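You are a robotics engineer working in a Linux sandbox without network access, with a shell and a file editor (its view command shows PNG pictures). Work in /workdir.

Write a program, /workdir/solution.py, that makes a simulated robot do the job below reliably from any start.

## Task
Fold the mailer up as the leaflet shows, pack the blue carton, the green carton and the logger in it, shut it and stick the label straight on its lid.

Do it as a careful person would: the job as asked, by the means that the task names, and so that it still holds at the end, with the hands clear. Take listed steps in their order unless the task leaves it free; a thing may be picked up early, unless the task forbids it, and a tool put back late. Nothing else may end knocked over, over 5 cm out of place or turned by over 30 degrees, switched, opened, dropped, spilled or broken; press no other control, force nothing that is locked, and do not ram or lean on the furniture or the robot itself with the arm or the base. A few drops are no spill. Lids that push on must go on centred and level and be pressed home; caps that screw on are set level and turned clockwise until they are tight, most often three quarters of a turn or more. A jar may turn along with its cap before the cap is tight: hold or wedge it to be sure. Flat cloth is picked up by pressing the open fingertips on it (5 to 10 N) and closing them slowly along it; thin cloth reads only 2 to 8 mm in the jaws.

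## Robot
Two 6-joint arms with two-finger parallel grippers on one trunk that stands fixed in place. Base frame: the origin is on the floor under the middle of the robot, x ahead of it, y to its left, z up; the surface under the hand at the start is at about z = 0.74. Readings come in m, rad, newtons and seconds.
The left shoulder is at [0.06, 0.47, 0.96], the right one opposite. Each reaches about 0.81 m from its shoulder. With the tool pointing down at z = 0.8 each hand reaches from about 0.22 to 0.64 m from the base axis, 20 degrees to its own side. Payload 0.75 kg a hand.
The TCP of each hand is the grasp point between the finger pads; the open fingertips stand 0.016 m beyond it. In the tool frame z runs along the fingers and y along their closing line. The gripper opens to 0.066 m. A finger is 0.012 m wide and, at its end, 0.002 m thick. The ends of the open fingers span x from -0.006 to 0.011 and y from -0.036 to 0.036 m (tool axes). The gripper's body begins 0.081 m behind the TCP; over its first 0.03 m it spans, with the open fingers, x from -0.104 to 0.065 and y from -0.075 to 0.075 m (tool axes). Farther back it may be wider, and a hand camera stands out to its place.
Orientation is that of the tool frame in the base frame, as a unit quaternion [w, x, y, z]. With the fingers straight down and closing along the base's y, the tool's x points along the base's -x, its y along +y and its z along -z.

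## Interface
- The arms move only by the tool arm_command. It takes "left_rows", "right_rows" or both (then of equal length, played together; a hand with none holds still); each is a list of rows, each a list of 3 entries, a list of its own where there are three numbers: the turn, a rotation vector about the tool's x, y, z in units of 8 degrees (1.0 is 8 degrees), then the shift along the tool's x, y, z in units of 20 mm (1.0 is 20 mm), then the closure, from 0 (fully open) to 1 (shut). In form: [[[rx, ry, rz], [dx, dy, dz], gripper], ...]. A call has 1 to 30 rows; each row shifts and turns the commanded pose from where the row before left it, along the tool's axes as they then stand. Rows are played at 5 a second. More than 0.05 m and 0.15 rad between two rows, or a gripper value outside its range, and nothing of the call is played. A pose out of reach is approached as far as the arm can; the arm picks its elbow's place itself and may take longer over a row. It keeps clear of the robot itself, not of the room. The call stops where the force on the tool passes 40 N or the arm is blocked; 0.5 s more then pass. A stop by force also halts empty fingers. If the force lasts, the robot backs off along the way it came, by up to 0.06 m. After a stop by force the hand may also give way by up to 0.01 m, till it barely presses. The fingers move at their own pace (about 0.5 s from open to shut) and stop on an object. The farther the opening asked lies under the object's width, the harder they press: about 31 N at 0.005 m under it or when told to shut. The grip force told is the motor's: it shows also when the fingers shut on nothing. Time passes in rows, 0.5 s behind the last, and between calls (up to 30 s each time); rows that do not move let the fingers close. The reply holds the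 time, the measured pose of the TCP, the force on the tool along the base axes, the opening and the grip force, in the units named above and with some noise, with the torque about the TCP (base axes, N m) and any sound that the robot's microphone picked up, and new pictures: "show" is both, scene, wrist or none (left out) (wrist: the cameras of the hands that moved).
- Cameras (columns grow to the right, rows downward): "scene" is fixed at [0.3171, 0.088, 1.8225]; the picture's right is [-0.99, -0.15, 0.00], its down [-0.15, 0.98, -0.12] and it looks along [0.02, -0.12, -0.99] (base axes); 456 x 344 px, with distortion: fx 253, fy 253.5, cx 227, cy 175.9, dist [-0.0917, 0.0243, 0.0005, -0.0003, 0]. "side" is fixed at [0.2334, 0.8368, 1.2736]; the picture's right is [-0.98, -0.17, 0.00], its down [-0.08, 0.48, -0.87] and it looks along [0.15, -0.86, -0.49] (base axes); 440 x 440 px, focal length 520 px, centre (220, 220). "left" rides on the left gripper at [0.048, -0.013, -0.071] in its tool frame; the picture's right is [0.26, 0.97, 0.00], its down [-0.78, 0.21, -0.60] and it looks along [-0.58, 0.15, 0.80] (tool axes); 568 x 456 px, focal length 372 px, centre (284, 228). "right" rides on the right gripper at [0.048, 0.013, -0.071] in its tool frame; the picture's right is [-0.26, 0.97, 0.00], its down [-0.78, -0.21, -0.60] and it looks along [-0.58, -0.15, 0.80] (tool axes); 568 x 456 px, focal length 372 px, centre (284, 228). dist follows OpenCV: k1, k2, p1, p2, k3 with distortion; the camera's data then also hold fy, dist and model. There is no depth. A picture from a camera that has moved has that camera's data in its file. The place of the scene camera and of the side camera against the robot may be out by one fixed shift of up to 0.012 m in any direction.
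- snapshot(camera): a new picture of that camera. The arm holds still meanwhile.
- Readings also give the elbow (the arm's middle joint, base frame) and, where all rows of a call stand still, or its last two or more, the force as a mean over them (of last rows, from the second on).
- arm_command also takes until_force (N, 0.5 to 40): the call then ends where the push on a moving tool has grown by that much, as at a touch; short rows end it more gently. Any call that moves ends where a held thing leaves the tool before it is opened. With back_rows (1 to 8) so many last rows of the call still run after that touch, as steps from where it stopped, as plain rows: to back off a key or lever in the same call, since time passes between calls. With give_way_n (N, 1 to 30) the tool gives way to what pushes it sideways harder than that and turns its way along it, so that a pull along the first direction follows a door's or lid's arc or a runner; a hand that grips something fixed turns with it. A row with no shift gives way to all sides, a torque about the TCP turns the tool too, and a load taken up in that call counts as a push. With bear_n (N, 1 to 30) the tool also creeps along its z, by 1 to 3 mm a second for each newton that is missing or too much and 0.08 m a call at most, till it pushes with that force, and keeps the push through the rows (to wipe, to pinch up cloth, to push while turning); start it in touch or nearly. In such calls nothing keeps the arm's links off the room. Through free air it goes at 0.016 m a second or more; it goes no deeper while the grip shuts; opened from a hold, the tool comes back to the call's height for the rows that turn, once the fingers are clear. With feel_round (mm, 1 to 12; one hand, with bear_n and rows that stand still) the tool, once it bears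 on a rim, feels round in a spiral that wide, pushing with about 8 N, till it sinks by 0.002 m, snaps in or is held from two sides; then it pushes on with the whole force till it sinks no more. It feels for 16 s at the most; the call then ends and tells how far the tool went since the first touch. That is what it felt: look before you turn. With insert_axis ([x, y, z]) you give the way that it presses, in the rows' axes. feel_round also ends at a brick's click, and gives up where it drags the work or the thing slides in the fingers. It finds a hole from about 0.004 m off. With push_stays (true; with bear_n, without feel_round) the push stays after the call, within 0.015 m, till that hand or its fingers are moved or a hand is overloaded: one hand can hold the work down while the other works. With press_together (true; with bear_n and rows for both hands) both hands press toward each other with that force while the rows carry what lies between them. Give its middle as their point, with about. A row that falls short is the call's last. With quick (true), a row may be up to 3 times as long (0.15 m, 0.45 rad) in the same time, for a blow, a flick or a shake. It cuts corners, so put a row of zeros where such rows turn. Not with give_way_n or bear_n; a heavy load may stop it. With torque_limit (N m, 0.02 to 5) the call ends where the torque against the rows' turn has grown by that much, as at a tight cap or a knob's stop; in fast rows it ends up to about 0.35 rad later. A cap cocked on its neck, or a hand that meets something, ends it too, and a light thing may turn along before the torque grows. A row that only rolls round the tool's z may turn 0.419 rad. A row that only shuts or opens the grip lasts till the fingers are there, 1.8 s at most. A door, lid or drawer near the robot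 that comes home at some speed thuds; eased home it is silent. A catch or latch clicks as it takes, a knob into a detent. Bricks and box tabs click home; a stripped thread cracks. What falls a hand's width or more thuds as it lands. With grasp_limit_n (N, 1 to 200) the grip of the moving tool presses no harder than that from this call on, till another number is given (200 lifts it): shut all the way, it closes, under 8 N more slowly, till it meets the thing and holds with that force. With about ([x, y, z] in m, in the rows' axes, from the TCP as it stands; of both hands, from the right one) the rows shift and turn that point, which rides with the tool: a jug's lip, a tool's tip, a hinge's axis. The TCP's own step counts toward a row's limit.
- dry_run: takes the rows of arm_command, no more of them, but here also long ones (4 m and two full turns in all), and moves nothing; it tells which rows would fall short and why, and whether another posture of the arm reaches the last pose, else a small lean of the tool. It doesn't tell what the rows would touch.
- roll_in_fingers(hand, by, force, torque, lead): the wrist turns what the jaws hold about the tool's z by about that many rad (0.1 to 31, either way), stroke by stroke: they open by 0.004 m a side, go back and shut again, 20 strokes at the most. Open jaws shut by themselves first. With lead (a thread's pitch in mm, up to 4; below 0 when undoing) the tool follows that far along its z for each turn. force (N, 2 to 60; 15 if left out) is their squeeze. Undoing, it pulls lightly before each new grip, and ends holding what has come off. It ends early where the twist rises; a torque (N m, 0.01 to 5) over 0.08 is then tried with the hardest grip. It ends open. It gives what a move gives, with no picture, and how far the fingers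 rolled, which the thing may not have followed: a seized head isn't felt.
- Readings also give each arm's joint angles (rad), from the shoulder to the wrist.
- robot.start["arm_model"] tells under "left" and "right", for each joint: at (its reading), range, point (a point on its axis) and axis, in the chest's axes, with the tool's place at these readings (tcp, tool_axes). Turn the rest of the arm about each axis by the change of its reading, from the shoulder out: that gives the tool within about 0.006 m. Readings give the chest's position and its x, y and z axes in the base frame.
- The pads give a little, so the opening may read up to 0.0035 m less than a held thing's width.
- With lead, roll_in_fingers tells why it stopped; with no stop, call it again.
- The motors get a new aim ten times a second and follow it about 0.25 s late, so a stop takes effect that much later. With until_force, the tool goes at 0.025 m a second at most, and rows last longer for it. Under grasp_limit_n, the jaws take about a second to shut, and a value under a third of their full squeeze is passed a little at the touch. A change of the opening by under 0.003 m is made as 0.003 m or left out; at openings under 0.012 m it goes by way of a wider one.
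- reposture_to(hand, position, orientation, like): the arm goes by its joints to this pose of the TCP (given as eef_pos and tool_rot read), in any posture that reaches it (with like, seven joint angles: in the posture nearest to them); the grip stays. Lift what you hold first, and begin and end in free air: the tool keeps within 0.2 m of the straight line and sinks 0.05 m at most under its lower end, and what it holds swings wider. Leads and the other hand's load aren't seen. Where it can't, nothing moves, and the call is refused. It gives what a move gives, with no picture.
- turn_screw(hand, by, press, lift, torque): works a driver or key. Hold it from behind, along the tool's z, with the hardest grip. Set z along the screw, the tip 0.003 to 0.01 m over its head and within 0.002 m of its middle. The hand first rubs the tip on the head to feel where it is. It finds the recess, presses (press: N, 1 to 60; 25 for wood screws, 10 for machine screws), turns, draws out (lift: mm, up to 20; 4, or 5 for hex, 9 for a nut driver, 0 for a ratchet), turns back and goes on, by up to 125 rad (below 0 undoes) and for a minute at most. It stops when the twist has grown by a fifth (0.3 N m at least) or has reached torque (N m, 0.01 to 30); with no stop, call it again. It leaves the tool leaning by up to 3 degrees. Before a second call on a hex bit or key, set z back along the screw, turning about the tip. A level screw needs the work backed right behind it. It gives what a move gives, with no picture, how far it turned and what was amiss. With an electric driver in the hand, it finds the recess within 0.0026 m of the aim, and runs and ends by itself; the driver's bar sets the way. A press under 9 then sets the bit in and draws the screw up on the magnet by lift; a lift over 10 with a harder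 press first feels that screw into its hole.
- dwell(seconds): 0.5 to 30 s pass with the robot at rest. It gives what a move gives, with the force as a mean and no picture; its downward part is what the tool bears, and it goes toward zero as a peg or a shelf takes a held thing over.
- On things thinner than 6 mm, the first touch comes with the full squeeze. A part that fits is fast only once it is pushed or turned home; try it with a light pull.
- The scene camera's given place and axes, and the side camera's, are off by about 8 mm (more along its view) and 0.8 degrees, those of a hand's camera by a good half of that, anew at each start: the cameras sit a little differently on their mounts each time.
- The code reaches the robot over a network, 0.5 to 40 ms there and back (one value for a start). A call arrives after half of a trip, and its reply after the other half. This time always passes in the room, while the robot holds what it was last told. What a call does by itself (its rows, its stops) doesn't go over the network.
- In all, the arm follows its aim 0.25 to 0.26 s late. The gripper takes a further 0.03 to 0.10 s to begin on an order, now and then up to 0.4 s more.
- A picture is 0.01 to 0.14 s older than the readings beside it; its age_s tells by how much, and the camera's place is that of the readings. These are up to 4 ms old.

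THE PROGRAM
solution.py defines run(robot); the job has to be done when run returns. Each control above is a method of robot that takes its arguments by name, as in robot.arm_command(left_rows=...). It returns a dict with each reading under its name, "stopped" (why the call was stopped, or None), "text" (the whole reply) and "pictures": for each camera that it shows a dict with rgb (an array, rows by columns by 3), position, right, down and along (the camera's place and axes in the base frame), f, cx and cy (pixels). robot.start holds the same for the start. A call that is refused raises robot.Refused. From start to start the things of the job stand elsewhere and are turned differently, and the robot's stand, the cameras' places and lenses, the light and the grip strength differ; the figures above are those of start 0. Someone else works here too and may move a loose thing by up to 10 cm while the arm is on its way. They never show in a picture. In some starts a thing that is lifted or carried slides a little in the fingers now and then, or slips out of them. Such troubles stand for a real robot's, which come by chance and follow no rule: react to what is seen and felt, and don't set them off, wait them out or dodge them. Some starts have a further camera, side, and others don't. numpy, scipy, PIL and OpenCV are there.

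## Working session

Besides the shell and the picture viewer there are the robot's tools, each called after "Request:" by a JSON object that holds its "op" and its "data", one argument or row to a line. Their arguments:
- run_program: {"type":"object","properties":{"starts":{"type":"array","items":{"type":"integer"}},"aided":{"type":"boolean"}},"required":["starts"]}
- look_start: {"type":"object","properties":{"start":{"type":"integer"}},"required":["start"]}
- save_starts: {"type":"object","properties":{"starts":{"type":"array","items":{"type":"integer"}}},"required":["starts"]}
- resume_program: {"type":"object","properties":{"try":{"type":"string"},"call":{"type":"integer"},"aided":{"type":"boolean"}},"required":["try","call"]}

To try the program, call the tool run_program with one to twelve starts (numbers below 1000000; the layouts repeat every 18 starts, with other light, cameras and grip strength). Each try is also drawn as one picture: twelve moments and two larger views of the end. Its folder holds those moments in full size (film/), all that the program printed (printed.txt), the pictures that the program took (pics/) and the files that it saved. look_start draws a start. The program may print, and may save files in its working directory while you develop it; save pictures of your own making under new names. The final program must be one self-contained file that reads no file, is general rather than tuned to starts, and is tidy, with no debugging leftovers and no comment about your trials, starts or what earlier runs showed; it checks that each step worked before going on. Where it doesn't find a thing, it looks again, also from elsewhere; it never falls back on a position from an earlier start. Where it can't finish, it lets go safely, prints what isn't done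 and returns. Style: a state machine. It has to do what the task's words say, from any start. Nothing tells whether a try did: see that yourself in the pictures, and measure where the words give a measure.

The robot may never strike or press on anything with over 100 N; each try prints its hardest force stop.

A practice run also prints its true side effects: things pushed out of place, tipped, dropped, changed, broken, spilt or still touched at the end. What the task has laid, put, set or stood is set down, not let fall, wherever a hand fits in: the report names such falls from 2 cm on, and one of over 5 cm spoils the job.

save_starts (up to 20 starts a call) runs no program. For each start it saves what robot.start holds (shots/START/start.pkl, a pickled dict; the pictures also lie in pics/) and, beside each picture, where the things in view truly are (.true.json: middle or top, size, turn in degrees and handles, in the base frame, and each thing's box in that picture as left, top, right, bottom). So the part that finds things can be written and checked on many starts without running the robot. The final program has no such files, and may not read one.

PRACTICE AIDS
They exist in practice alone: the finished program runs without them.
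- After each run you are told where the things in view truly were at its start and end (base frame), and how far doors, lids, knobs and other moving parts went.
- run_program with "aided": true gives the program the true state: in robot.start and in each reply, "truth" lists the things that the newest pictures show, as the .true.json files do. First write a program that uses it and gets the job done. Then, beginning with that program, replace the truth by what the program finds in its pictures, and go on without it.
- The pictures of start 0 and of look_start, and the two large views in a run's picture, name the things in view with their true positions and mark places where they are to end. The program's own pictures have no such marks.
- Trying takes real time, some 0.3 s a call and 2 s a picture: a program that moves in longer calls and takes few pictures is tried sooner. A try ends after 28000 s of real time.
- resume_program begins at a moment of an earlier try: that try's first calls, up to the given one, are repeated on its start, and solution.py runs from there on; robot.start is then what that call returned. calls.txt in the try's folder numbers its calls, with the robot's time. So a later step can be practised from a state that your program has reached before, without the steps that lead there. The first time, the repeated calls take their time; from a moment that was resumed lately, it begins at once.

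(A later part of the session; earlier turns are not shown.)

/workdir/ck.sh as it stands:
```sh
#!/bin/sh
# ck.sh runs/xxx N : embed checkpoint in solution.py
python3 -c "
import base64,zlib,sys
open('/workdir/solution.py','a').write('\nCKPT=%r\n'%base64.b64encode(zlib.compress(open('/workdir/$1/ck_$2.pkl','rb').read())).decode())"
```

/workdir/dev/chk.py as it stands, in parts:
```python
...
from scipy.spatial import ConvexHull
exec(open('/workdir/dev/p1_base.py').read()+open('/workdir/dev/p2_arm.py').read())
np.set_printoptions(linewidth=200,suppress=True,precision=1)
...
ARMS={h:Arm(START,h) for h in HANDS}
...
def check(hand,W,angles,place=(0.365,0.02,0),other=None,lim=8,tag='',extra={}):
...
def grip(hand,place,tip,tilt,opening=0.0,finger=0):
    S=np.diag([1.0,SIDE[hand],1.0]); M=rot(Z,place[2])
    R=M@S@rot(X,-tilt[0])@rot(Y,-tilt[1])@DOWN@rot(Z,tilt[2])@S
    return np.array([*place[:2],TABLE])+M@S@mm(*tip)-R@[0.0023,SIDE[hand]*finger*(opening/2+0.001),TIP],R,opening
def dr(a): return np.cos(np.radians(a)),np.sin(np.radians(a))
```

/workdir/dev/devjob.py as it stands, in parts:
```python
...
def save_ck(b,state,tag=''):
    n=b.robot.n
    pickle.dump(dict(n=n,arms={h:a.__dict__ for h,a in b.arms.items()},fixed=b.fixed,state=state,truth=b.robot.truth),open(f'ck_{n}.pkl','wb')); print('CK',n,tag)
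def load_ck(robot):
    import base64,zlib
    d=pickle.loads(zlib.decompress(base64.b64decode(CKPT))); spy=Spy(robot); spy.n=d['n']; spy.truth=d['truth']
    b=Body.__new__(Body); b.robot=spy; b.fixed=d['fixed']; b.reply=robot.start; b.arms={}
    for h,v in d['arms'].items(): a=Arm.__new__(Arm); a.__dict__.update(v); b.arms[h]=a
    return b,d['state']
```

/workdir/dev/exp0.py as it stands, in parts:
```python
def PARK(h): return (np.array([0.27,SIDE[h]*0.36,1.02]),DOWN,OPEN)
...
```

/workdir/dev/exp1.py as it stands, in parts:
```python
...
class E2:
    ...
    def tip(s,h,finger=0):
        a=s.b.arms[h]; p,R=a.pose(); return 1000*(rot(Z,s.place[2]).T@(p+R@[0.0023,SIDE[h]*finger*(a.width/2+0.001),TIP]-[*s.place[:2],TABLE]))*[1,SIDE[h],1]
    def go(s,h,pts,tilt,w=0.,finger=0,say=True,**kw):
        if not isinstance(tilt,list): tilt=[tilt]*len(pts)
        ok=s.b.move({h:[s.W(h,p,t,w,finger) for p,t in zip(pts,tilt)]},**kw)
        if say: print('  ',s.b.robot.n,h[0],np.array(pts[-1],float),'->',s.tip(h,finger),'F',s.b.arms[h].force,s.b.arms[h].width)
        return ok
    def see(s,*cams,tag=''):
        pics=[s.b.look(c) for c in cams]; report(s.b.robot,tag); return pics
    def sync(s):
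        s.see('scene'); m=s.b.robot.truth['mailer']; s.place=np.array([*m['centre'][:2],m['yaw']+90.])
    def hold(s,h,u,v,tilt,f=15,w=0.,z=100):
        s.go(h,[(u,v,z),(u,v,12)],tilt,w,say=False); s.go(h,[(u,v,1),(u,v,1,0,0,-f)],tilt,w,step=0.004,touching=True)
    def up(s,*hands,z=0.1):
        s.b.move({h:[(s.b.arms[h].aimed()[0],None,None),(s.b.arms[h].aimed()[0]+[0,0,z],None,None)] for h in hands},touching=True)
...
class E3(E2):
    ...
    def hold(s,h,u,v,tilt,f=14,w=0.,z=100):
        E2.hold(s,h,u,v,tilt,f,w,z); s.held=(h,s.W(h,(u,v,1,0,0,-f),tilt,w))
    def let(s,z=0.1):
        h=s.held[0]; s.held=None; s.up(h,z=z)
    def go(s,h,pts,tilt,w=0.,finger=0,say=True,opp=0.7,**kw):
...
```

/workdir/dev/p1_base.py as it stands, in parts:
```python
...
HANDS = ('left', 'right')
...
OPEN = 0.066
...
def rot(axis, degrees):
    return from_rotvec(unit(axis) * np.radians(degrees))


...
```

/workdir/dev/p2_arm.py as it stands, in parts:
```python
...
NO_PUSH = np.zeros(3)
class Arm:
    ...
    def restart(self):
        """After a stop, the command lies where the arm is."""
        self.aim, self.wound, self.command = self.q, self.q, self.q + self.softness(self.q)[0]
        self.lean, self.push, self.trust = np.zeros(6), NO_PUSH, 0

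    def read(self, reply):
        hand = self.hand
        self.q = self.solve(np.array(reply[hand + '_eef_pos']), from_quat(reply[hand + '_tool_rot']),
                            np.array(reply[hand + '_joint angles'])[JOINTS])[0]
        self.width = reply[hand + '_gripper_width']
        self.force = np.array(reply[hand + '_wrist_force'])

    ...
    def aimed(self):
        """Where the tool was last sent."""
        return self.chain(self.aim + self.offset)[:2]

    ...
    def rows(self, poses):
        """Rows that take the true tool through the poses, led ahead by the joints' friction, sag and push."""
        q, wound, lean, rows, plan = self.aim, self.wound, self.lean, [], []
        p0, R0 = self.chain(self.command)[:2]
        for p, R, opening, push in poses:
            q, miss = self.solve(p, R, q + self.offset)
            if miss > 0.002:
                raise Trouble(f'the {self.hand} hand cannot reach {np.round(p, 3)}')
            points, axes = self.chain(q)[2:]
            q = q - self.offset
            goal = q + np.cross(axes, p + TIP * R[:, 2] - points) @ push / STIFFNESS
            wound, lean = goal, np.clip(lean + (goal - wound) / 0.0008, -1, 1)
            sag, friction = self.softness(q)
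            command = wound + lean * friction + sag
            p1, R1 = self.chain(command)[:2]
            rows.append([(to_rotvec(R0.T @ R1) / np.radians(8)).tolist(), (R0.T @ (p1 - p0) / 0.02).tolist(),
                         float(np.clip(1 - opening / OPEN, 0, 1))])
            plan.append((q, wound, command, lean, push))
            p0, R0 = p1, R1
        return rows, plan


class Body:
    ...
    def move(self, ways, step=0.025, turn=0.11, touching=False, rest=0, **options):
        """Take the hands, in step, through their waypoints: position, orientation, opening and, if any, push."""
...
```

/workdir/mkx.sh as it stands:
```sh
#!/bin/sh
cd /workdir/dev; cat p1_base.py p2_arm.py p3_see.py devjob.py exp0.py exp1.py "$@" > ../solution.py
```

Request:
{"op": "resume_program", "data": {
  "try": "runs/018_start17",
  "call": 30,
  "aided": true
}}

```text
start 17: the program ran to its end; ended at 103 s after 65 calls; force stops 0; side effects: wj mailer is still touched; picture: runs/020_start17/film.png
truly, at the start (base frame, m): mailer middle [0.34, 0.048, 0.741], turned -90.0 degrees; blue carton middle [0.439, 0.474, 0.763], turned -26.0 degrees; mailer inside top [0.344, 0.048, 0.743], turned -90.0 degrees; green carton middle [0.406, 0.407, 0.758], turned -26.0 degrees; logger middle [0.374, 0.342, 0.757], turned -26.0 degrees; label middle [0.359, -0.316, 0.815], turned -83.0 degrees; mailer front wall middle [0.258, 0.048, 0.741], turned to -0.0 degrees (shut 90.0, open 0.0); mailer right front ear middle [0.26, -0.068, 0.741], turned to -0.0 degrees (shut 90.0, open 0.0); mailer right outer wall middle [0.34, -0.075, 0.741], turned to -0.0 degrees (shut 90.0, open 0.0); mailer right wall top middle [0.34, -0.106, 0.741], turned to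 0.0 degrees (shut 90.0, open 0.0); mailer back wall middle [0.421, 0.049, 0.741], turned to -0.0 degrees (shut 90.0, open 0.0); mailer right inner wall middle [0.34, -0.136, 0.741], turned to 0.0 degrees (shut 90.0, open 0.0); mailer right back ear middle [0.42, -0.067, 0.741], turned to 0.0 degrees (shut 90.0, open 0.0); mailer left front ear middle [0.259, 0.164, 0.741], turned to -0.0 degrees (shut 90.0, open 0.0); mailer left outer wall middle [0.339, 0.172, 0.741], turned to -0.0 degrees (shut 90.0, open 0.0); mailer left wall top middle [0.339, 0.203, 0.741], turned to 0.0 degrees (shut 90.0, open 0.0)
truly, at the end (base frame, m): mailer middle [0.368, 0.026, 0.741], turned -89.0 degrees; blue carton middle [0.439, 0.474, 0.763], turned -26.0 degrees; mailer inside top [0.372, 0.026, 0.743], turned -89.0 degrees; green carton middle [0.406, 0.407, 0.758], turned -26.0 degrees; logger middle [0.374, 0.342, 0.757], turned -26.0 degrees; label middle [0.359, -0.316, 0.815], turned -83.0 degrees; mailer front wall middle [0.287, 0.024, 0.742], turned to 0.0 degrees (shut 90.0, open 0.0); mailer back wall middle [0.45, 0.027, 0.741], turned to 0.0 degrees (shut 90.0, open 0.0); mailer right front ear middle [0.29, -0.092, 0.742], turned to 0.2 degrees (shut 90.0, open 0.0); mailer left back ear middle [0.446, 0.143, 0.742], turned to 0.1 degrees (shut 90.0, open 0.0); mailer left outer wall middle [0.366, 0.149, 0.742], turned to 0.1 degrees (shut 90.0, open 0.0); mailer lid middle [0.53, 0.028, 0.742], turned to 0.1 degrees (shut 90.0, open 0.0); mailer right outer wall middle [0.37, -0.098, 0.742], turned to 0.3 degrees (shut 90.0, open 0.0); mailer left wall top middle [0.366, 0.18, 0.742], turned to -0.0 degrees (shut 90.0, open 0.0); mailer right back ear middle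 [0.45, -0.089, 0.742], turned to 0.0 degrees (shut 90.0, open 0.0); mailer left front ear middle [0.286, 0.14, 0.742], turned to 0.2 degrees (shut 90.0, open 0.0)
truly, parts that move: mailer front wall turns from 90 (shut) to 0 (open) degrees: -0 at the start, -0 to 13.8 on the way, 0 at the end; mailer right front ear turns from 90 (shut) to 0 (open) degrees: -0 at the start, -0 to 0.2 on the way, 0.2 at the end; mailer right outer wall turns from 90 (shut) to 0 (open) degrees: -0 at the start, -0 to 0.5 on the way, 0.3 at the end; mailer right wall top turns from 90 (shut) to 0 (open) degrees: 0 at the start, 0 to 0 on the way, -0 at the end; mailer back wall turns from 90 (shut) to 0 (open) degrees: -0 at the start, -0 to 0.7 on the way, 0 at the end; mailer right inner wall turns from 90 (shut) to 0 (open) degrees: 0 at the start, 0 to 0 on the way, -0 at the end; mailer right back ear turns from 90 (shut) to 0 (open) degrees: 0 at the start, 0 to 0 on the way, 0 at the end; mailer left front ear turns from 90 (shut) to 0 (open) degrees: -0 at the start, -0 to 0.2 on the way, 0.2 at the end
109.    30.     2.2   10.     0.    -6. ] -> [-81.3  38.6   2.6] F [ -7.8 -13.1   8. ] w66.0 | H [28.9 11.   0.3] [ 9.7 -1.2 18.5]
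   65 r [-108.9   30.     5.1   10.     0.    -0.5] -> [-72.8  37.9   8.5] F [ 1.4  3.6 -6.7] w66.0 | H [28.4 11.1  0.2] [ 9.2 -1.7 20.9]
[66]   | [0.367, 0.026, 0.741] 0.0 tilt 0
[68]   | [0.367, 0.026, 0.741] 0.0 tilt 0
[69]   | [0.367, 0.026, 0.741] 0.0 tilt 0
(8, 4, -100) 10
   71 r [-114.   30.   -2.    0.    0.   -4.] -> [-114.5   29.1    1.1] F [ 1.3  1.3 16.8] w66.0 | H [29.9 10.2  0.6] [-1.   1.1  9. ]
   72 r [-109.    30.     1.1   10.     0.    -6. ] -> [-111.7   30.2    1.7] F [-15.4 -12.6  11.5] w66.0 | H [29.7 11.1  0.2] [ 6.3  1.1 19.7]
   73 r [-108.9   30.     4.    10.     0.    -0.5] -> [-111.2   30.3    2.5] F [-8.2  3.1 -4.9] w66.0 | H [29.7 11.1  0.2] [ 6.4  0.9 21.5]
[74]  front=1 | [0.367, 0.026, 0.741] 0.0 tilt 0
   75 r [-108.6   30.     7.8    9.9    0.    -1.2] -> [-111.2   30.3    2.8] F [-5.6  7.  -6.3] w66.0 | H [29.7 11.1  0.2] [ 5.7  1.4 20.1]
[76]  front=1 | [0.367, 0.026, 0.741] 0.0 tilt 0
   77 r [-107.1   30.    15.3    9.7    0.    -2.6] -> [-74.3  40.9  16.2] F [ 0.4 -0.8 -6.1] w66.0 | H [29.2 11.2  0.3] [ 5.1  1.9 21.4]
[78]  front=1 | [0.366, 0.026, 0.741] 0.0 tilt 0
[80]  front=1 | [0.367, 0.026, 0.742] 0.0 tilt 0
[81]  front=1 | [0.367, 0.026, 0.741] 0.0 tilt 0
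(8, 4, -80) 10
   83 r [-114.   30.   -2.    0.    0.   -4.] -> [-113.6   29.     1. ] F [ 0.9  3.7 14.8] w66.0 | H [29.7 10.4  0.7] [0.2 1.2 8.3]
   84 r [-109.   30.    1.   10.    0.   -6.] -> [-111.8   30.2    0.4] F [-16.2 -14.6  12.1] w66.0 | H [30.  10.9  0.4] [ 7.2 -2.4 19.7]
   85 r [-108.9   30.     3.8   10.     0.    -0.5] -> [-111.4   30.     0.9] F [-8.8  2.6 -7.1] w66.0 | H [29.9 11.3  0.3] [ 3.9  2.3 19. ]
[86]  front=1 | [0.367, 0.026, 0.741] 0.0 tilt 0
   87 r [-108.6   30.     7.7    9.9    0.    -1.2] -> [-111.1   30.1    2.1] F [-7.3  8.5 -9.4] w66.1 | H [30.1 11.5  0.3] [ 3.8  2.  19. ]
[88]  front=2 | [0.367, 0.026, 0.741] 0.0 tilt 0
   89 r [-107.1   30.    15.2    9.7    0.    -2.6] -> [-110.7   30.1    9.2] F [-9.7  1.2 -8.1] w66.0 | H [29.9 11.3  0.4] [ 1.9  1.9 18.5]
[90]  front=10 | [0.367, 0.026, 0.742] 0.0 tilt 0
   91 r [-103.8   30.    24.2    9.1    0.    -4.2] -> [-108.6   31.5   14.7] F [-9.9  1.  -9.1] w66.0 | H [30.4 11.1  0.7] [ 3.4  1.6 18.1]
[92]  back=1 front=14 | [0.368, 0.026, 0.742] 1.0 tilt 1
[94]   | [0.368, 0.026, 0.741] 1.0 tilt 0
[95]   | [0.368, 0.026, 0.741] 1.0 tilt 0
CK 95
```

```bash
cd /workdir; head -42 runs/020_start17/printed.txt | cut -c1-130
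```

```text
   32 l [ 30.  10.   1.   0.   0. -14.] -> [31.  10.1  0.4] F [ 4.6 -4.6 18.7] w0.0
[33]   | [0.369, 0.025, 0.741] -1.0 tilt 0
(0, 4, -90) 7
   35 r [-114.   30.   -2.    0.    0.   -4.] -> [-112.6   28.6    0.1] F [-1.1 -4.4 12.3] w65.8 | H [30.9 10.2  0.4] [ 3.8 -3.5 1
   36 r [-109.    30.     0.1    7.     0.    -6. ] -> [-112.2   29.     0.1] F [-13.6 -12.2  12.3] w66.0 | H [30.  11.   0.4] [10
   37 r [-108.9   30.     3.     7.     0.    -0.4] -> [-111.7   29.2    0.3] F [-2.8 10.9 -7.4] w66.0 | H [30.  11.1  0.4] [10.3 
[38]   | [0.368, 0.025, 0.741] -1.0 tilt 0
   39 r [-108.6   30.     6.8    6.9    0.    -0.9] -> [-111.3   29.     2.9] F [-3.   9.8 -8.4] w66.0 | H [30.1 11.3  0.4] [ 7.9 
[40]  front=3 | [0.368, 0.025, 0.741] -1.0 tilt 0
   41 r [-107.1   30.    14.4    6.8    0.    -1.8] -> [-111.1   29.     9.5] F [-7.1  1.8 -9.5] w66.0 | H [29.9 11.4  0.5] [ 7.5 
[42]  front=10 | [0.368, 0.026, 0.742] -1.0 tilt 0
   43 r [-103.8   30.    23.4    6.3    0.    -3. ] -> [-79.4  38.   22. ] F [-0.4 -1.1 -4.8] w66.0 | H [29.7 11.4  0.5] [ 8.9 -3.
[44]   | [0.368, 0.026, 0.741] -1.0 tilt 0
[46]   | [0.368, 0.026, 0.741] -1.0 tilt 0
[47]   | [0.368, 0.026, 0.741] -1.0 tilt 0
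(0, 4, -90) 12
   49 r [-114.   30.   -2.    0.    0.   -4.] -> [-114.2   29.     0.4] F [ 0.2  2.1 15.5] w66.0 | H [30.6 10.1  0.8] [ 2.5 -2.7  
   50 r [-109.    30.     0.4   12.     0.    -6. ] -> [-112.2   29.3    0. ] F [-15.7  -8.7  14.7] w66.1 | H [30.  11.3  0.3] [10
   51 r [-108.9   30.     3.3   12.     0.    -0.6] -> [-111.8   29.2    0.4] F [-7.2  8.8 -7.8] w66.1 | H [29.9 11.3  0.3] [10.6 
[52]   | [0.367, 0.026, 0.741] -1.0 tilt 0
   53 r [-108.6   30.     7.1   11.9    0.    -1.5] -> [-111.6   29.     2.3] F [-8.2  7.4 -6.7] w66.0 | H [29.9 11.3  0.4] [ 7.5 
[54]  front=3 | [0.367, 0.026, 0.741] -1.0 tilt 0
   55 r [-107.1   30.    14.6   11.6    0.    -3.1] -> [-111.2   29.1    6.6] F [-10.5  -0.5  -7.5] w66.0 | H [29.5 11.4  0.4] [11
[56]  front=7 | [0.367, 0.026, 0.741] 0.0 tilt 0
   57 r [-103.8   30.    23.6   10.9    0.    -5.1] -> [-109.3   30.7   13.9] F [-10.4   0.9  -8.3] w66.0 | H [29.9 11.2  0.7] [ 4
[58]  back=1 front=13 | [0.368, 0.026, 0.742] 0.0 tilt 1
[60]   | [0.368, 0.026, 0.741] 0.0 tilt 0
[61]   | [0.368, 0.026, 0.741] 0.0 tilt 0
(0, 0, -90) 10
   63 r [-114.   30.   -2.    0.    0.   -4.] -> [-113.1   27.7    2.2] F [-2.7 -2.  16. ] w65.5 | H [29.5 10.4  0.5] [ 1.  -1.9  
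   64 r [-109.    30.     2.2   10.     0.    -6. ] -> [-81.3  38.6   2.6] F [ -7.8 -13.1   8. ] w66.0 | H [28.9 11.   0.3] [ 9.7 
   65 r [-108.9   30.     5.1   10.     0.    -0.5] -> [-72.8  37.9   8.5] F [ 1.4  3.6 -6.7] w66.0 | H [28.4 11.1  0.2] [ 9.2 -1.
[66]   | [0.367, 0.026, 0.741] 0.0 tilt 0
[68]   | [0.367, 0.026, 0.741] 0.0 tilt 0
[69]   | [0.367, 0.026, 0.741] 0.0 tilt 0
(8, 4, -100) 10
   71 r [-114.   30.   -2.    0.    0.   -4.] -> [-114.5   29.1    1.1] F [ 1.3  1.3 16.8] w66.0 | H [29.9 10.2  0.6] [-1.   1.1  
   72 r [-109.    30.     1.1   10.     0.    -6. ] -> [-111.7   30.2    1.7] F [-15.4 -12.6  11.5] w66.0 | H [29.7 11.1  0.2] [ 6
   73 r [-108.9   30.     4.    10.     0.    -0.5] -> [-111.2   30.3    2.5] F [-8.2  3.1 -4.9] w66.0 | H [29.7 11.1  0.2] [ 6.4 
[74]  front=1 | [0.367, 0.026, 0.741] 0.0 tilt 0
   75 r [-108.6   30.     7.8    9.9    0.    -1.2] -> [-111.2   30.3    2.8] F [-5.6  7.  -6.3] w66.0 | H [29.7 11.1  0.2] [ 5.7 
[76]  front=1 | [0.367, 0.026, 0.741] 0.0 tilt 0
```

```bash
cd /workdir; cat > dev/t17.py <<'EOF'
exec(open('/workdir/dev/chk.py').read())
pl=(0.365,0.02,0)
H=grip('right',pl,(-20,30,3),(35,0,0)); check('right',H,{},pl)
check('left',grip('left',pl,(-77,143,0),(5,0,0),OPEN,1),{},pl,H,tag='lift')
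for L in (50,55,58):
  for v,e in ((145,8),(98,30)):
    check('left',grip('left',pl,(-85,v,1),(L,0,0),OPEN,1),{'left front ear':e},pl,H,tag=str((L,v)))
for th in (15,30,50,70,90,110):
    c,s=dr(th); r=40; off=6
    check('left',grip('left',pl,(-54-r*c-off*s,80,1.4+r*s-off*c),(55,0,0),OPEN,1),{'front':th,'left front ear':30*c},pl,H,tag=str(th))
H=grip('right',pl,(20,30,3),(35,10,0))
for th in (15,30,50,70):
    c,s=dr(th); r=40; off=6
    check('left',grip('left',pl,(54+r*c+off*s,80,1.4+r*s-off*c),(55,0,0),OPEN,1),{'back':th,'left back ear':30*c},pl,H,tag=str(th)); check('right',H,{'back':th},pl)
EOF
python3 dev/t17.py
cat > dev/e13.py <<'EOF'
def ear_lift(e,h,u,f=7):
    b=e.b; T=(5,0,0); w=OPEN; g=1
    def arc(a,r,f,d=0): c,s=dr(a); return (u,92.4+r*c,z0+r*s,0,-f*c,-f*s-d)
    e.go(h,[(u,152,80),(u,150,10)],T,w,g,say=False)
    e.go(h,[(u,148,-1),(u,148,-2,0,0,-4)],T,w,g,step=0.002,touching=True); z0=e.tip(h,g)[2]
    e.go(h,[arc(0,50,3,3),arc(0,50,f,4)],T,w,g,step=0.002,touching=True)
    e.go(h,[arc(a,50,f) for a in (3,6,10,15,20,25,30)],T,w,g,step=0.005,touching=True); e.see(h)
    e.go(h,[arc(30,50,0),(u,155,30)],T,w,g,step=0.005,say=False); e.see(h)
    return z0
def run(robot):
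    b,place=load_ck(robot); e=E3(b,place)
    e.hold('right',-20,30,(35,0,0),14); e.sync()
    ear_lift(e,'left',-77); e.sync(); save_ck(b,e.place)
    T=(55,0,0); w=OPEN; g=1; u=-82; h='left'
    e.go(h,[(u,155,60),(u,152,10)],T,w,g,say=False)
    e.go(h,[(u,150,0),(u,150,-1,0,0,-3)],T,w,g,step=0.002,touching=True); z0=e.tip(h,g)[2]; e.see(h,'side')
    for v,z in ((130,1),(110,2),(98,3),(96,10),(80,12)):
        e.go(h,[(u,v,z0+z,0,-2,0)],T,w,g,step=0.005,touching=True); e.see(h,'scene')
    for th in (30,45,60,75,90):
        c,s=dr(th); r=38; off=5
        e.go(h,[(-54-r*c-off*s,80,z0+r*s-off*c)],T,w,g,step=0.005,touching=True); e.see(h,'scene')
    e.see('side')
    save_ck(b,e.place)
EOF
./mkx.sh e13.py; ./ck.sh runs/018_start17 30
```

```text
 r reach 0.444  q [ 1.   0.4 -0. ] low 39  floor:-1[f-1 z15 @-24,-33]
lift l reach 0.396  q [0.1 0.6 0.9] low 87  front:3[f-1 z19 @-82,79] Lfear:0[f+1 z16 @-72,142]
(50, 145) l reach 0.280  q [ 2.   0.7 -1.2] low 32 plate 27 Lfear:6[f+1 z15 @-78,142]
(50, 98) l reach 0.310  q [ 2.   0.7 -1.2] low 32 plate 27 front:4[f+1 z19 @-80,92] Lfear:-4[f+1 z-29 @-69,142]
(55, 145) l reach 0.275  q [ 2.   0.9 -1.3] low 23 plate 27 Lfear:6[f+1 z15 @-80,142]
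(55, 98) l reach 0.303  q [ 2.1  0.8 -1.3] low 23 plate 27 front:4[f+1 z20 @-81,92] Lfear:-0[f+1 z-29 @-68,142]
(58, 145) l reach 0.273  q [ 2.   0.9 -1.4] low 18 plate 27 Lfear:6[f+1 z16 @-80,142]
(58, 98) l reach 0.300  q [ 2.1  0.9 -1.3] low 18 plate 27 front:4[f+1 z20 @-81,92] Lfear:1[f+1 z15 @-89,98] Linner:7[f+1 z-47 @-50,171]
15 l reach 0.308  q [ 2.1  0.8 -1.3] low 28 plate 18 front:-3[f+1 z3 @-93,92] Lfear:-9[f+1 z-45 @-84,142]
30 l reach 0.307  q [ 2.1  0.7 -1.2] low 38 plate 21 front:-3[f+1 z3 @-95,92] Lfear:-11[f+1 z-41 @-93,139]
50 l reach 0.311  q [ 2.   0.7 -1.1] low 50 plate 28 front:-3[f+1 z3 @-93,92] Lfear:-9[f+1 z-30 @-100,126]
70 l reach 0.318  q [ 2.   0.7 -1.1] low 59  front:-3[f+1 z3 @-96,92] Lfear:-8[f+1 z-23 @-105,119]
90 l reach 0.327  q [ 1.9  0.7 -1. ] low 63  front:-3[f+1 z4 @-98,92] Lfear:-7[f+1 z-16 @-106,111]
110 l reach 0.338  q [ 1.8  0.7 -1. ] low 63  front:-3[f+1 z3 @-101,92] Lfear:-6[f+1 z-14 @-106,110]
15 l reach 0.459  q [ 1.5  0.8 -0.7] low 28  back:-3[f+1 z3 @93,92] lid:6[f+1 z8 @110,84] Lbear:-7[f+1 z-44 @92,140] Lwing:6[f+1 z-2 @114,94]
 r reach 0.447  q [ 1.1  0.3 -0.1] low 36  floor:-1[f-1 z14 @15,-33]
30 l reach 0.455  q [ 1.4  0.8 -0.6] low 38  back:-3[f+1 z3 @95,92] lid:8[f+1 z6 @109,84] Lbear:-8[f+1 z-34 @98,130] Lwing:5[f+1 z-11 @119,101]
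 r reach 0.447  q [ 1.1  0.3 -0.1] low 36  floor:-1[f-1 z14 @15,-33]
50 l reach 0.447  q [ 1.4  0.8 -0.6] low 50  back:-3[f+1 z3 @96,92] Lbear:-8[f+1 z-26 @103,121] Lwing:7[f+1 z-17 @121,103]
 r reach 0.447  q [ 1.1  0.3 -0.1] low 36  floor:-1[f-1 z14 @15,-33] Rwing:6[d405 z-78 @154,-118]
70 l reach 0.437  q [ 1.5  0.8 -0.6] low 59  back:-3[f+1 z5 @96,91] lid:0[f-1 z-40 @188,84] tuck:6[f-1 z-50 @214,79] Lbear:-8[f+1 z-22 @105,117] Lwing:-0[f-1 z-51 @196,93]
 r reach 0.447  q [ 1.1  0.3 -0.1] low 36  floor:-1[f-1 z14 @15,-33] lid:-6[d405 z-90 @171,-84] Rwing:-17[d405 z-102 @166,-112]
```

Request:
{"op": "resume_program", "data": {
  "try": "runs/018_start17",
  "call": 30,
  "aided": true
}}

```text
start 17: the program ran to its end; ended at 77 s after 46 calls; force stops 0; side effects: wj mailer is still touched; wj mailer left front ear is still touched; picture: runs/021_start17/film.png
truly, at the start (base frame, m): mailer middle [0.34, 0.048, 0.741], turned -90.0 degrees; blue carton middle [0.439, 0.474, 0.763], turned -26.0 degrees; mailer inside top [0.344, 0.048, 0.743], turned -90.0 degrees; green carton middle [0.406, 0.407, 0.758], turned -26.0 degrees; logger middle [0.374, 0.342, 0.757], turned -26.0 degrees; label middle [0.359, -0.316, 0.815], turned -83.0 degrees; mailer front wall middle [0.258, 0.048, 0.741], turned to -0.0 degrees (shut 90.0, open 0.0); mailer right front ear middle [0.26, -0.068, 0.741], turned to -0.0 degrees (shut 90.0, open 0.0); mailer right outer wall middle [0.34, -0.075, 0.741], turned to -0.0 degrees (shut 90.0, open 0.0); mailer right wall top middle [0.34, -0.106, 0.741], turned to 0.0 degrees (shut 90.0, open 0.0); mailer back wall middle [0.421, 0.049, 0.741], turned to -0.0 degrees (shut 90.0, open 0.0);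 mailer right inner wall middle [0.34, -0.136, 0.741], turned to 0.0 degrees (shut 90.0, open 0.0); mailer right back ear middle [0.42, -0.067, 0.741], turned to 0.0 degrees (shut 90.0, open 0.0); mailer left front ear middle [0.259, 0.164, 0.741], turned to -0.0 degrees (shut 90.0, open 0.0); mailer left outer wall middle [0.339, 0.172, 0.741], turned to -0.0 degrees (shut 90.0, open 0.0); mailer left wall top middle [0.339, 0.203, 0.741], turned to 0.0 degrees (shut 90.0, open 0.0)
truly, at the end (base frame, m): mailer middle [0.375, 0.014, 0.741], turned -87.0 degrees; blue carton middle [0.439, 0.474, 0.763], turned -26.0 degrees; mailer inside top [0.379, 0.014, 0.743], turned -87.0 degrees; green carton middle [0.406, 0.407, 0.758], turned -26.0 degrees; logger middle [0.374, 0.342, 0.757], turned -26.0 degrees; label middle [0.359, -0.316, 0.815], turned -83.0 degrees; mailer left front ear middle [0.29, 0.096, 0.764], turned to 104.2 degrees (shut 90.0, open 0.0); mailer front wall middle [0.294, 0.009, 0.741], turned to 0.0 degrees (shut 90.0, open 0.0); mailer right outer wall middle [0.383, -0.109, 0.742], turned to 0.3 degrees (shut 90.0, open 0.0); mailer left outer wall middle [0.368, 0.137, 0.741], turned to 0.0 degrees (shut 90.0, open 0.0); mailer right front ear middle [0.302, -0.106, 0.742], turned to 0.4 degrees (shut 90.0, open 0.0); mailer back wall middle [0.457, 0.019, 0.742], turned to 0.0 degrees (shut 90.0, open 0.0); mailer left wall top middle [0.366, 0.168, 0.742], turned to -0.0 degrees (shut 90.0, open 0.0); mailer right wall top middle [0.384, -0.14, 0.742], turned to -0.0 degrees (shut 90.0, open 0.0); mailer right back ear middle [0.462, -0.097, 0.742], turned to 0.0 degrees (shut 90.0, open 0.0); mailer left inner wall middle [0.365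, 0.198, 0.742], turned to -0.0 degrees (shut 90.0, open 0.0)
truly, parts that move: mailer front wall turns from 90 (shut) to 0 (open) degrees: -0 at the start, -0 to 6 on the way, 0 at the end; mailer right front ear turns from 90 (shut) to 0 (open) degrees: -0 at the start, -0 to 0.4 on the way, 0.4 at the end; mailer right outer wall turns from 90 (shut) to 0 (open) degrees: -0 at the start, -0 to 0.3 on the way, 0.3 at the end; mailer right wall top turns from 90 (shut) to 0 (open) degrees: 0 at the start, 0 to 0 on the way, -0 at the end; mailer back wall turns from 90 (shut) to 0 (open) degrees: -0 at the start, -0 to 0.1 on the way, 0 at the end; mailer right inner wall turns from 90 (shut) to 0 (open) degrees: 0 at the start, 0 to 0 on the way, -0 at the end; mailer right back ear turns from 90 (shut) to 0 (open) degrees: 0 at the start, 0 to 0 on the way, 0 at the end; mailer left front ear turns from 90 (shut) to 0 (open) degrees: -0 at the start, -0 to 126.8 on the way, 104.2 at the end
.3 -4.6 12.2] w65.8 | H [-21.3  28.8   2.4] [ 0.5 -0.6 20.3]
   36 l [-77.  142.4  -1.9   0.   -7.   -4. ] -> [-75.7 141.3  -1.4] F [-3.6  7.6 -0.2] w66.0 | H [-20.6  29.3   2.9] [1.5 0.3 0.5]
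   37 l [-77.  135.7  23.1   0.   -6.1  -3.5] -> [-79.2 125.5  22.8] F [-1.  -0.1 -6. ] w66.0 | H [-20.7  28.6   2.3] [4.6 2.4 9.8]
[38]  Lfear=3 | [0.372, 0.017, 0.741] 1.0 tilt 0
[40]  Lfear=3 | [0.372, 0.017, 0.741] 1.0 tilt 0
[41]  Lfear=3 | [0.372, 0.017, 0.741] 1.0 tilt 0
CK 41 
   43 l [-82. 150.  -1.   0.   0.  -3.] -> [-81.8 150.5  -0.6] F [ 0.2  0.6 10.4] w65.0 | H [-24.8  20.    1.9] [-1.   1.1 17.3]
[45]  Lfear=3 | [0.372, 0.017, 0.741] 1.0 tilt 0
   46 l [-82.  130.    0.4   0.   -2.    0. ] -> [-80.6 127.4   3.7] F [-5.3  4.5  3.7] w66.0 | H [-24.3  20.1   2.1] [-2.9 -5.5 14.3]
[48]  Lfear=17 | [0.372, 0.017, 0.741] 2.0 tilt 0
   49 l [-82.  110.    1.4   0.   -2.    0. ] -> [-81.4 109.1   2.4] F [-5.2  4.1  4.1] w66.0 | H [-24.3  20.1   2.2] [-2.3 -4.5 14.3]
[51]  Lfear=26 | [0.372, 0.017, 0.741] 2.0 tilt 0
   52 l [-82.   98.    2.4   0.   -2.    0. ] -> [-80.9 100.2   0.5] F [-3.6  6.9  2.7] w66.0 | H [-24.3  20.1   2.2] [-2.2 -4.  14.6]
[54]  front=1 Lfear=31 | [0.372, 0.017, 0.741] 2.0 tilt 0
   55 l [-82.   96.    9.4   0.   -2.    0. ] -> [-81.1  99.1   3.9] F [  2.1   1.2 -14.5] w66.0 | H [-24.4  20.    2.2] [-1.8 -4.5 14.9]
[57]  front=6 Lfear=37 | [0.372, 0.017, 0.742] 2.0 tilt 0
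   58 l [-82.   80.   11.4   0.   -2.    0. ] -> [-78.6  82.9   8.1] F [-2.6  7.1  2.2] w66.0 | H [-21.   22.3   2.4] [-1.2 -5.5 14.1]
[60]  Lfear=127 | [0.375, 0.014, 0.741] 3.0 tilt 0
   61 l [-89.4  80.   14.1] -> [-85.1  82.7  13.4] F [ 6.5 -1.9 -7.5] w66.0 | H [-21.2  22.4   2.1] [-1.  -1.3 21.7]
[63]  Lfear=114 | [0.375, 0.014, 0.741] 3.0 tilt 0
   64 l [-84.4  80.   22.8] -> [-83.7  79.9  22.7] F [-2.1  0.9 -6.5] w66.0 | H [-21.2  22.4   2.1] [-0.6 -1.1 20.1]
[66]  Lfear=111 | [0.375, 0.014, 0.741] 3.0 tilt 0
   67 l [-77.3  80.   29.8] -> [-76.5  80.   29.6] F [-1.7  0.9 -6.1] w66.0 | H [-21.2  22.3   2.1] [-1.1 -0.9 20.9]
[69]  Lfear=107 | [0.375, 0.014, 0.741] 3.0 tilt 0
   70 l [-68.7  80.   34.8] -> [-67.4  80.4  34.2] F [-1.   0.5 -6.2] w66.0 | H [-21.2  22.3   2.1] [-1.4 -1.4 20.4]
[72]  Lfear=104 | [0.375, 0.014, 0.741] 3.0 tilt 0
   73 l [-59.   80.   37.4] -> [-58.7  80.   37.5] F [-4.3  4.9  2.4] w66.0 | H [-21.2  22.3   2.1] [-1.2 -2.  20.9]
[75]  Lfear=104 | [0.375, 0.014, 0.741] 3.0 tilt 0
[76]  Lfear=104 | [0.375, 0.014, 0.741] 3.0 tilt 0
CK 76
```

```bash
cd /workdir; d=$(ls -d runs/* | tail -1); head -12 $d/printed.txt | cut -c1-150
```

```text
   32 r [-20.  30.   1.   0.   0. -14.] -> [-21.4  28.9   2.4] F [-0.9 -1.6 20.3] w0.0
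[33]   | [0.369, 0.025, 0.741] -1.0 tilt 0
   35 l [-77. 148.  -2.   0.   0.  -4.] -> [-75.5 147.2  -1.9] F [ 5.3 -4.6 12.2] w65.8 | H [-21.3  28.8   2.4] [ 0.5 -0.6 20.3]
   36 l [-77.  142.4  -1.9   0.   -7.   -4. ] -> [-75.7 141.3  -1.4] F [-3.6  7.6 -0.2] w66.0 | H [-20.6  29.3   2.9] [1.5 0.3 0.5]
   37 l [-77.  135.7  23.1   0.   -6.1  -3.5] -> [-79.2 125.5  22.8] F [-1.  -0.1 -6. ] w66.0 | H [-20.7  28.6   2.3] [4.6 2.4 9.8]
[38]  Lfear=3 | [0.372, 0.017, 0.741] 1.0 tilt 0
[40]  Lfear=3 | [0.372, 0.017, 0.741] 1.0 tilt 0
[41]  Lfear=3 | [0.372, 0.017, 0.741] 1.0 tilt 0
CK 41 
   43 l [-82. 150.  -1.   0.   0.  -3.] -> [-81.8 150.5  -0.6] F [ 0.2  0.6 10.4] w65.0 | H [-24.8  20.    1.9] [-1.   1.1 17.3]
[45]  Lfear=3 | [0.372, 0.017, 0.741] 1.0 tilt 0
   46 l [-82.  130.    0.4   0.   -2.    0. ] -> [-80.6 127.4   3.7] F [-5.3  4.5  3.7] w66.0 | H [-24.3  20.1   2.1] [-2.9 -5.5 14.3]
```

```bash
cd /workdir; python3 - <<'EOF'
import re
s=open('dev/p2_arm.py').read()
s=s.replace("""        self.lean, self.push, self.trust = np.zeros(6), NO_PUSH, 0
""","""        self.lean, self.push, self.trust, self.planted = np.zeros(6), NO_PUSH, 0, False
""")
s=s.replace("""            wound, lean = goal, np.clip(lean + (goal - wound) / 0.0008, -1, 1)
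""","""            wound, lean = goal, lean if self.planted else np.clip(lean + (goal - wound) / 0.0008, -1, 1)
""")
open('dev/p2_arm.py','w').write(s)
s=open('dev/devjob.py').read()
s=s.replace("a.__dict__.update(v);","a.planted=False; a.__dict__.update(v);")
open('dev/devjob.py','w').write(s)
s=open('dev/exp1.py').read()
s=s.replace("s.held=(h,s.W(h,(u,v,1,0,0,-f),tilt,w))","s.held=(h,s.W(h,(u,v,1,0,0,-f),tilt,w)); s.b.arms[h].planted=True").replace("s.held=None; s.up(h,z=z)","s.held=None; s.b.arms[h].planted=False; s.up(h,z=z)")
open('dev/exp1.py','w').write(s)
EOF
cat > dev/e14.py <<'EOF'
def pry(e,h,sgn,v,edge,top,f=12,down=20,bias=0.7,spin=-90,steps=((2,4,7),(10,15),(20,25,30),(35,40,45,50))):
    b=e.b; a=b.arms[h]; g=sgn   # planted finger
    u=sgn*(edge+4-67); L0=2.5
    def T(L): return (0,-sgn*L,spin)
    def W(L,z,F,w,cmd):
        p,R,_,P=e.W(h,(u,v,z,0,0,-F),T(L),w,g); return p,R,cmd,P
    def say(t): print('  ',b.robot.n,t,'in',e.tip(h,g),'out',e.tip(h,-g),'F',a.force,'M',np.array(b.reply[h+'_moment'])*10,'w%.1f'%(a.width*1000),b.reply[h+'_gripper_force'])
    b.move({h:[W(L0+bias,70,0,OPEN,OPEN),W(L0+bias,12,0,OPEN,OPEN)]}); say('over')
    b.move({h:[W(L0+bias,2,0,OPEN,OPEN),W(L0+bias,2,down,OPEN,OPEN)]},step=0.003,touching=True); say('down'); e.see(h)
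    z=e.tip(h,g)[2]
    b.move({h:[W(L0+bias,2,down,OPEN-0.003,0.0)]},touching=True,rest=4,grasp_limit_n=f); say('shut'); e.see(h)
    if a.width<0.05: return False
    w=a.width
    for A in steps:
        b.move({h:[W(L0-0.88*t,2,down,w-0.007*(1-dr(t)[0]),0.0) for t in A]},touching=True,turn=0.04); say(A); e.see(h)
        if a.width<0.045: break
    e.see('side')
    p,R=a.aimed(); b.move({h:[(p,R,OPEN,a.push)]},touching=True,rest=1)
    b.move({h:[(p,R,OPEN),(p-0.07*R[:,2]+0.02*Z,R,OPEN)]},touching=True); e.see(h,'scene')
def run(robot):
    b,place=load_ck(robot); e=E3(b,place)
    b.move({'left':[PARK('left')]})
    pry(e,'right',-1,35,108.8,50)
    save_ck(b,e.place)
EOF
./mkx.sh e14.py; ./ck.sh runs/018_start17 30
```

```text
(no output)
```

Request:
{"op": "resume_program", "data": {
  "try": "runs/018_start17",
  "call": 30,
  "aided": true
}}

```text
start 17: the program crashed; ended at 64 s after 12 calls; force stops 0; side effects: wj mailer is still touched; wj mailer front is still touched; picture: runs/022_start17/film.png
truly, at the start (base frame, m): mailer middle [0.34, 0.048, 0.741], turned -90.0 degrees; blue carton middle [0.439, 0.474, 0.763], turned -26.0 degrees; mailer inside top [0.344, 0.048, 0.743], turned -90.0 degrees; green carton middle [0.406, 0.407, 0.758], turned -26.0 degrees; logger middle [0.374, 0.342, 0.757], turned -26.0 degrees; label middle [0.359, -0.316, 0.815], turned -83.0 degrees; mailer front wall middle [0.258, 0.048, 0.741], turned to -0.0 degrees (shut 90.0, open 0.0); mailer right front ear middle [0.26, -0.068, 0.741], turned to -0.0 degrees (shut 90.0, open 0.0); mailer right outer wall middle [0.34, -0.075, 0.741], turned to -0.0 degrees (shut 90.0, open 0.0); mailer right wall top middle [0.34, -0.106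, 0.741], turned to 0.0 degrees (shut 90.0, open 0.0); mailer back wall middle [0.421, 0.049, 0.741], turned to -0.0 degrees (shut 90.0, open 0.0); mailer right inner wall middle [0.34, -0.136, 0.741], turned to 0.0 degrees (shut 90.0, open 0.0); mailer right back ear middle [0.42, -0.067, 0.741], turned to 0.0 degrees (shut 90.0, open 0.0); mailer left front ear middle [0.259, 0.164, 0.741], turned to -0.0 degrees (shut 90.0, open 0.0); mailer left outer wall middle [0.339, 0.172, 0.741], turned to -0.0 degrees (shut 90.0, open 0.0); mailer left wall top middle [0.339, 0.203, 0.741], turned to 0.0 degrees (shut 90.0, open 0.0)
truly, at the end (base frame, m): mailer middle [0.37, 0.028, 0.741], turned -91.0 degrees; blue carton middle [0.439, 0.474, 0.763], turned -26.0 degrees; mailer inside top [0.374, 0.028, 0.743], turned -91.0 degrees; green carton middle [0.406, 0.407, 0.758], turned -26.0 degrees; logger middle [0.374, 0.342, 0.757], turned -26.0 degrees; label middle [0.359, -0.316, 0.815], turned -83.0 degrees; mailer front wall middle [0.292, 0.03, 0.754], turned to 26.4 degrees (shut 90.0, open 0.0); mailer right front ear middle [0.29, -0.086, 0.753], turned to 0.0 degrees (shut 90.0, open 0.0); mailer right outer wall middle [0.367, -0.096, 0.742], turned to 0.1 degrees (shut 90.0, open 0.0); mailer right wall top middle [0.366, -0.126, 0.742], turned to -0.0 degrees (shut 90.0, open 0.0); mailer left front ear middle [0.295, 0.146, 0.753], turned to 0.0 degrees (shut 90.0, open 0.0); mailer back wall middle [0.452, 0.026, 0.742], turned to -0.0 degrees (shut 90.0, open 0.0); mailer right inner wall middle [0.366, -0.157, 0.742], turned to -0.0 degrees (shut 90.0, open 0.0); mailer right back ear middle [0.447, -0.09, 0.742], turned to 0.0 degrees (shut 90.0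, open 0.0); mailer left outer wall middle [0.373, 0.151, 0.742], turned to 0.1 degrees (shut 90.0, open 0.0); mailer left wall top middle [0.374, 0.182, 0.742], turned to -0.0 degrees (shut 90.0, open 0.0)
truly, parts that move: mailer front wall turns from 90 (shut) to 0 (open) degrees: -0 at the start, -0 to 26.4 on the way, 26.4 at the end; mailer right front ear turns from 90 (shut) to 0 (open) degrees: -0 at the start, -0 to -0 on the way, 0 at the end; mailer right outer wall turns from 90 (shut) to 0 (open) degrees: -0 at the start, -0 to 0.1 on the way, 0.1 at the end; mailer right wall top turns from 90 (shut) to 0 (open) degrees: 0 at the start, 0 to 0 on the way, -0 at the end; mailer back wall turns from 90 (shut) to 0 (open) degrees: -0 at the start, -0 to -0 on the way, -0 at the end; mailer right inner wall turns from 90 (shut) to 0 (open) degrees: 0 at the start, 0 to 0 on the way, -0 at the end; mailer right back ear turns from 90 (shut) to 0 (open) degrees: 0 at the start, 0 to 0 on the way, 0 at the end; mailer left front ear turns from 90 (shut) to 0 (open) degrees: -0 at the start, -0 to -0 on the way, 0 at the end
   32 over in [-46.7  34.4  12.4] out [-114.6   34.6    8.5] F [0.2 2.2 2.3] M [-1.2  1.1 -0.3] w66.0 0.1
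   33 down in [-47.7  35.    3.7] out [-115.1   34.7    0.4] F [-2.2 -5.  28.9] M [3.6 8.3 0.5] w65.5 0.0
[34]   | [0.369, 0.025, 0.742] -1.0 tilt 0
   35 shut in [-59.3  33.8   2.5] out [-114.6   34.8    0.1] F [-6.  -7.6 32.8] M [2.  7.4 1.8] w53.4 7.9
[36]   | [0.366, 0.025, 0.742] -1.0 tilt 0
   37 (2, 4, 7) in [-57.6  32.6   2.1] out [-112.1   33.3    5.5] F [-10.1 -13.9  28.9] M [ 2.1 -8.4 -0.7] w52.6 9.8
[38]  front=6 | [0.368, 0.026, 0.741] -1.0 tilt 0
   39 (10, 15) in [-57.3  32.8   2. ] out [-110.9   33.5   12.2] F [-11.6 -15.6  29.5] M [ 1.1 -8.6 -0.3] w52.6 9.1
[40]  front=13 | [0.368, 0.027, 0.741] -1.0 tilt 0
   41 (20, 25, 30) in [-55.3  31.7   1.8] out [-105.1   32.3   24. ] F [-4.8 -4.2 29.5] M [-2.6 -5.   0.1] w52.5 9.6
[42]  front=26 | [0.37, 0.028, 0.741] -1.0 tilt 0
Traceback (most recent call last):
  File "solution.py", line 707, in run
    pry(e,'right',-1,35,108.8,50)
    ~~~^^^^^^^^^^^^^^^^^^^^^^^^^^
  File "solution.py", line 699, in pry
    b.move({h:[W(L0-0.88*t,2,down,w-0.007*(1-dr(t)[0]),0.0) for t in A]},touching=True,turn=0.04); say(A); e.see(h)
    ~~~~~~^^^^^^^^^^^^^^^^^^^^^^^^^^^^^^^^^^^^^^^^^^^^^^^^^^^^^^^^^^^^^^^^^^^^^^^^^^^^^^^^^^^^^^^
  File "solution.py", line 269, in move
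    plans = {hand: self.arms[hand].rows(poses[hand] + poses[hand][-1:] * rest) for hand in ways}
                   ~~~~~~~~~~~~~~~~~~~~^^^^^^^^^^^^^^^^^^^^^^^^^^^^^^^^^^^^^^^
  File "solution.py", line 223, in rows
    raise Trouble(f'the {self.hand} hand cannot reach {np.round(p, 3)}')
<run_path>.Trouble: the right hand cannot reach [ 0.3 -0.   0.8]
```

```bash
cd /workdir; cat > dev/t17.py <<'EOF'
exec(open('/workdir/dev/chk.py').read())
np.set_printoptions(precision=2)
print(ARMS['right'].range.T)
pl=(0.365,0.02,0)
for h in HANDS:
 for v in (35,75):
  for L in (3,-15,-30,-45):
    check(h,grip(h,pl,(-46,v,3),(0,L,-90),0.062,-1),{'front':-L/0.88+3.4},pl,tag=str((v,L)))
for h in HANDS:
  for L in (-3,15,30,45):
    check(h,grip(h,pl,(44,101,3),(0,L,-90),0.062,1),{'back':L/0.88+3.4},pl,tag=str((L)))
EOF
python3 dev/t17.py | cut -c1-150
```

```text
[[-3.05 -1.82  0.03 -3.05 -1.83 -3.05]
 [ 3.05  1.22  3.11  3.05  2.2   3.05]]
(35, 3) l reach 0.465  q [-0.1  0.8  2.7] low 87 plate 16 floor:0[f-1 z16 @-45,30] front:1[f+1 z16 @-109,40]
(35, -15) l reach 0.501  q [0.2 1.1 2.4] low 86  floor:-0[f-1 z16 @-45,30] front:2[f+1 z16 @-109,40]
(35, -30) l reach 0.534  q [0.4 1.4 2.3] low 66  floor:-0[f-1 z16 @-45,30] front:3[f+1 z16 @-109,40]
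(35, -45) l reach 0.568  q [0.5 1.7 2.3] low 41  floor:-1[f-1 z15 @-45,33] front:5[f+1 z15 @-109,41]
(75, 3) l reach 0.430  q [-0.1  0.7  2.7] low 87 plate 16 floor:0[f-1 z16 @-45,72] front:1[f+1 z16 @-109,80]
(75, -15) l reach 0.468  q [0.2 1.  2.4] low 86  floor:-0[f-1 z16 @-45,72] front:2[f+1 z16 @-109,80]
(75, -30) l reach 0.504  q [0.4 1.3 2.2] low 66  floor:-0[f-1 z16 @-45,72] front:3[f+1 z16 @-109,80]
(75, -45) l reach 0.540  q [0.5 1.6 2.2] low 41  floor:-1[f-1 z15 @-45,72] front:5[f+1 z15 @-109,81]
(35, 3) r reach 0.501  q [-0.1  0.9  2.7] low 87 plate 16 floor:0[f+1 z16 @-45,-39] front:1[f-1 z16 @-109,-31]
(35, -15) r reach 0.534  q [0.2 1.2 2.5] low 86  floor:-0[f+1 z16 @-45,-39] front:2[f-1 z16 @-109,-31]
(35, -30) r reach 0.566  q [0.4 1.5 2.4] low 66  floor:-0[f+1 z16 @-45,-39] front:3[f-1 z16 @-109,-31]
(35, -45) r reach 0.597 MISS 32 q [0.6 1.9 2.4] low 41  floor:-1[f+1 z15 @-45,-39] front:5[f-1 z15 @-109,-29]
(75, 3) r reach 0.466  q [-0.1  0.8  2.7] low 87 plate 16 floor:0[f+1 z16 @-45,-78] front:1[f-1 z16 @-109,-71]
(75, -15) r reach 0.501  q [0.2 1.1 2.4] low 86  floor:-0[f+1 z16 @-45,-78] front:2[f-1 z16 @-109,-71]
(75, -30) r reach 0.534  q [0.4 1.4 2.3] low 66  floor:-0[f+1 z16 @-45,-78] front:3[f-1 z16 @-109,-69]
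(75, -45) r reach 0.568  q [0.5 1.7 2.3] low 41  floor:-1[f+1 z15 @-45,-78] front:5[f-1 z15 @-109,-69]
-3 l reach 0.523  q [0.  1.1 2.3] low 87  floor:0[f+1 z16 @44,96] back:3[f-1 z13 @108,92] Lbear:1[f-1 z16 @107,96] Lwing:3[f-1 z13 @114,92] Louter:0[f
15 l reach 0.474  q [-0.3  0.7  2.6] low 86  floor:-0[f+1 z16 @43,96] back:3[f-1 z14 @108,92] Lbear:2[f-1 z17 @107,96] Lwing:2[f-1 z13 @114,94] Louter
30 l reach 0.439 MISS 14 q [-0.8  0.6  3.1] low 66  floor:-0[f+1 z16 @43,96] back:3[f-1 z14 @108,92] Lbear:3[f-1 z17 @107,96] Lwing:1[f-1 z13 @115,95]
45 l reach 0.412 MISS 137 q [-1.4  0.7  3.1] low 41  floor:-0[f+1 z14 @41,96] back:5[f-1 z16 @109,92] Lbear:5[f-1 z17 @107,95] Lwing:-0[f-1 z13 @116,9
-3 r reach 0.551  q [0.  1.2 2.3] low 87  floor:0[f-1 z16 @44,-96] back:3[f+1 z13 @108,-92] Rbear:1[f+1 z16 @107,-96] Rwing:3[f+1 z13 @114,-92] Router
15 r reach 0.504  q [-0.3  0.8  2.6] low 86  floor:-0[f-1 z16 @43,-96] back:3[f+1 z14 @108,-92] Rbear:2[f+1 z17 @107,-96] Rwing:2[f+1 z13 @114,-94] Ro
30 r reach 0.471 MISS 3 q [-0.7  0.7  3.1] low 66  floor:-0[f-1 z16 @43,-96] back:3[f+1 z14 @108,-92] Rbear:3[f+1 z17 @107,-96] Rwing:1[f+1 z13 @115,-
45 r reach 0.446 MISS 113 q [-1.2  0.7  3.1] low 41  floor:-0[f-1 z14 @41,-96] back:5[f+1 z16 @109,-92] Rbear:5[f+1 z17 @107,-95] Rwing:-0[f+1 z13 @11
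```

```bash
cd /workdir; cat > dev/e14.py <<'EOF'
def pry(e,h,sgn,v,edge,top,f=10,down=20,bias=0.3,spin=90):
    b=e.b; a=b.arms[h]; g=sgn*(1 if spin<0 else -1)   # planted finger
    u=sgn*(edge+3-67); L0=2.4
    def W(L,z,F,w,cmd):
        p,R,_,P=e.W(h,(u,v,z,0,0,-F),(0,-sgn*L,spin),w,g); return p,R,cmd,P
    def moment(): return -sgn*np.array(b.reply[h+'_moment'])@rot(Z,e.place[2])[:,1]
    def say(t): print('  ',b.robot.n,t,'in',e.tip(h,g),'out',e.tip(h,-g),'F',a.force,'M%.2f'%moment(),'w%.1f'%(a.width*1000),b.reply[h+'_gripper_force'])
    L=L0+bias
    b.move({h:[W(L,70,0,OPEN,OPEN),W(L,12,0,OPEN,OPEN)]}); say('over')
    b.move({h:[W(L,2,0,OPEN,OPEN),W(L,2,down,OPEN,OPEN)]},step=0.003,touching=True); say('down')
    for k in range(5):
        if moment()<-0.1: break
        L-=0.4; b.move({h:[W(L,2,down,OPEN,OPEN)]},touching=True); say(L)
    b.move({h:[W(L,2,down,OPEN-0.003,0.054)]},touching=True,rest=3,grasp_limit_n=f); say('shut'); e.see(h)
    w=a.width
    b.move({h:[W(L-t,2,down,w-0.007*(1-dr(t)[0]),0.05) for t in (1,2,4,7,top/2,top)]},touching=True,turn=0.04); say(top); e.see(h,'side')
    p,R=a.aimed(); b.move({h:[(p,R,OPEN,a.push)]},touching=True,rest=1)
    b.move({h:[(p,R,OPEN),(p-0.07*R[:,2]+0.02*Z,R,OPEN)]},touching=True); e.see(h); e.sync()
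def run(robot):
    b,place=load_ck(robot); e=E3(b,place)
    b.move({'right':[PARK('right')]}); e.sync()
    pry(e,'left',1,101,106.5,45)
    save_ck(b,e.place)
    pry(e,'left',-1,60,108.8,42)
    save_ck(b,e.place)
EOF
./mkx.sh e14.py; ./ck.sh runs/018_start17 30
```

```text
(no output)
```

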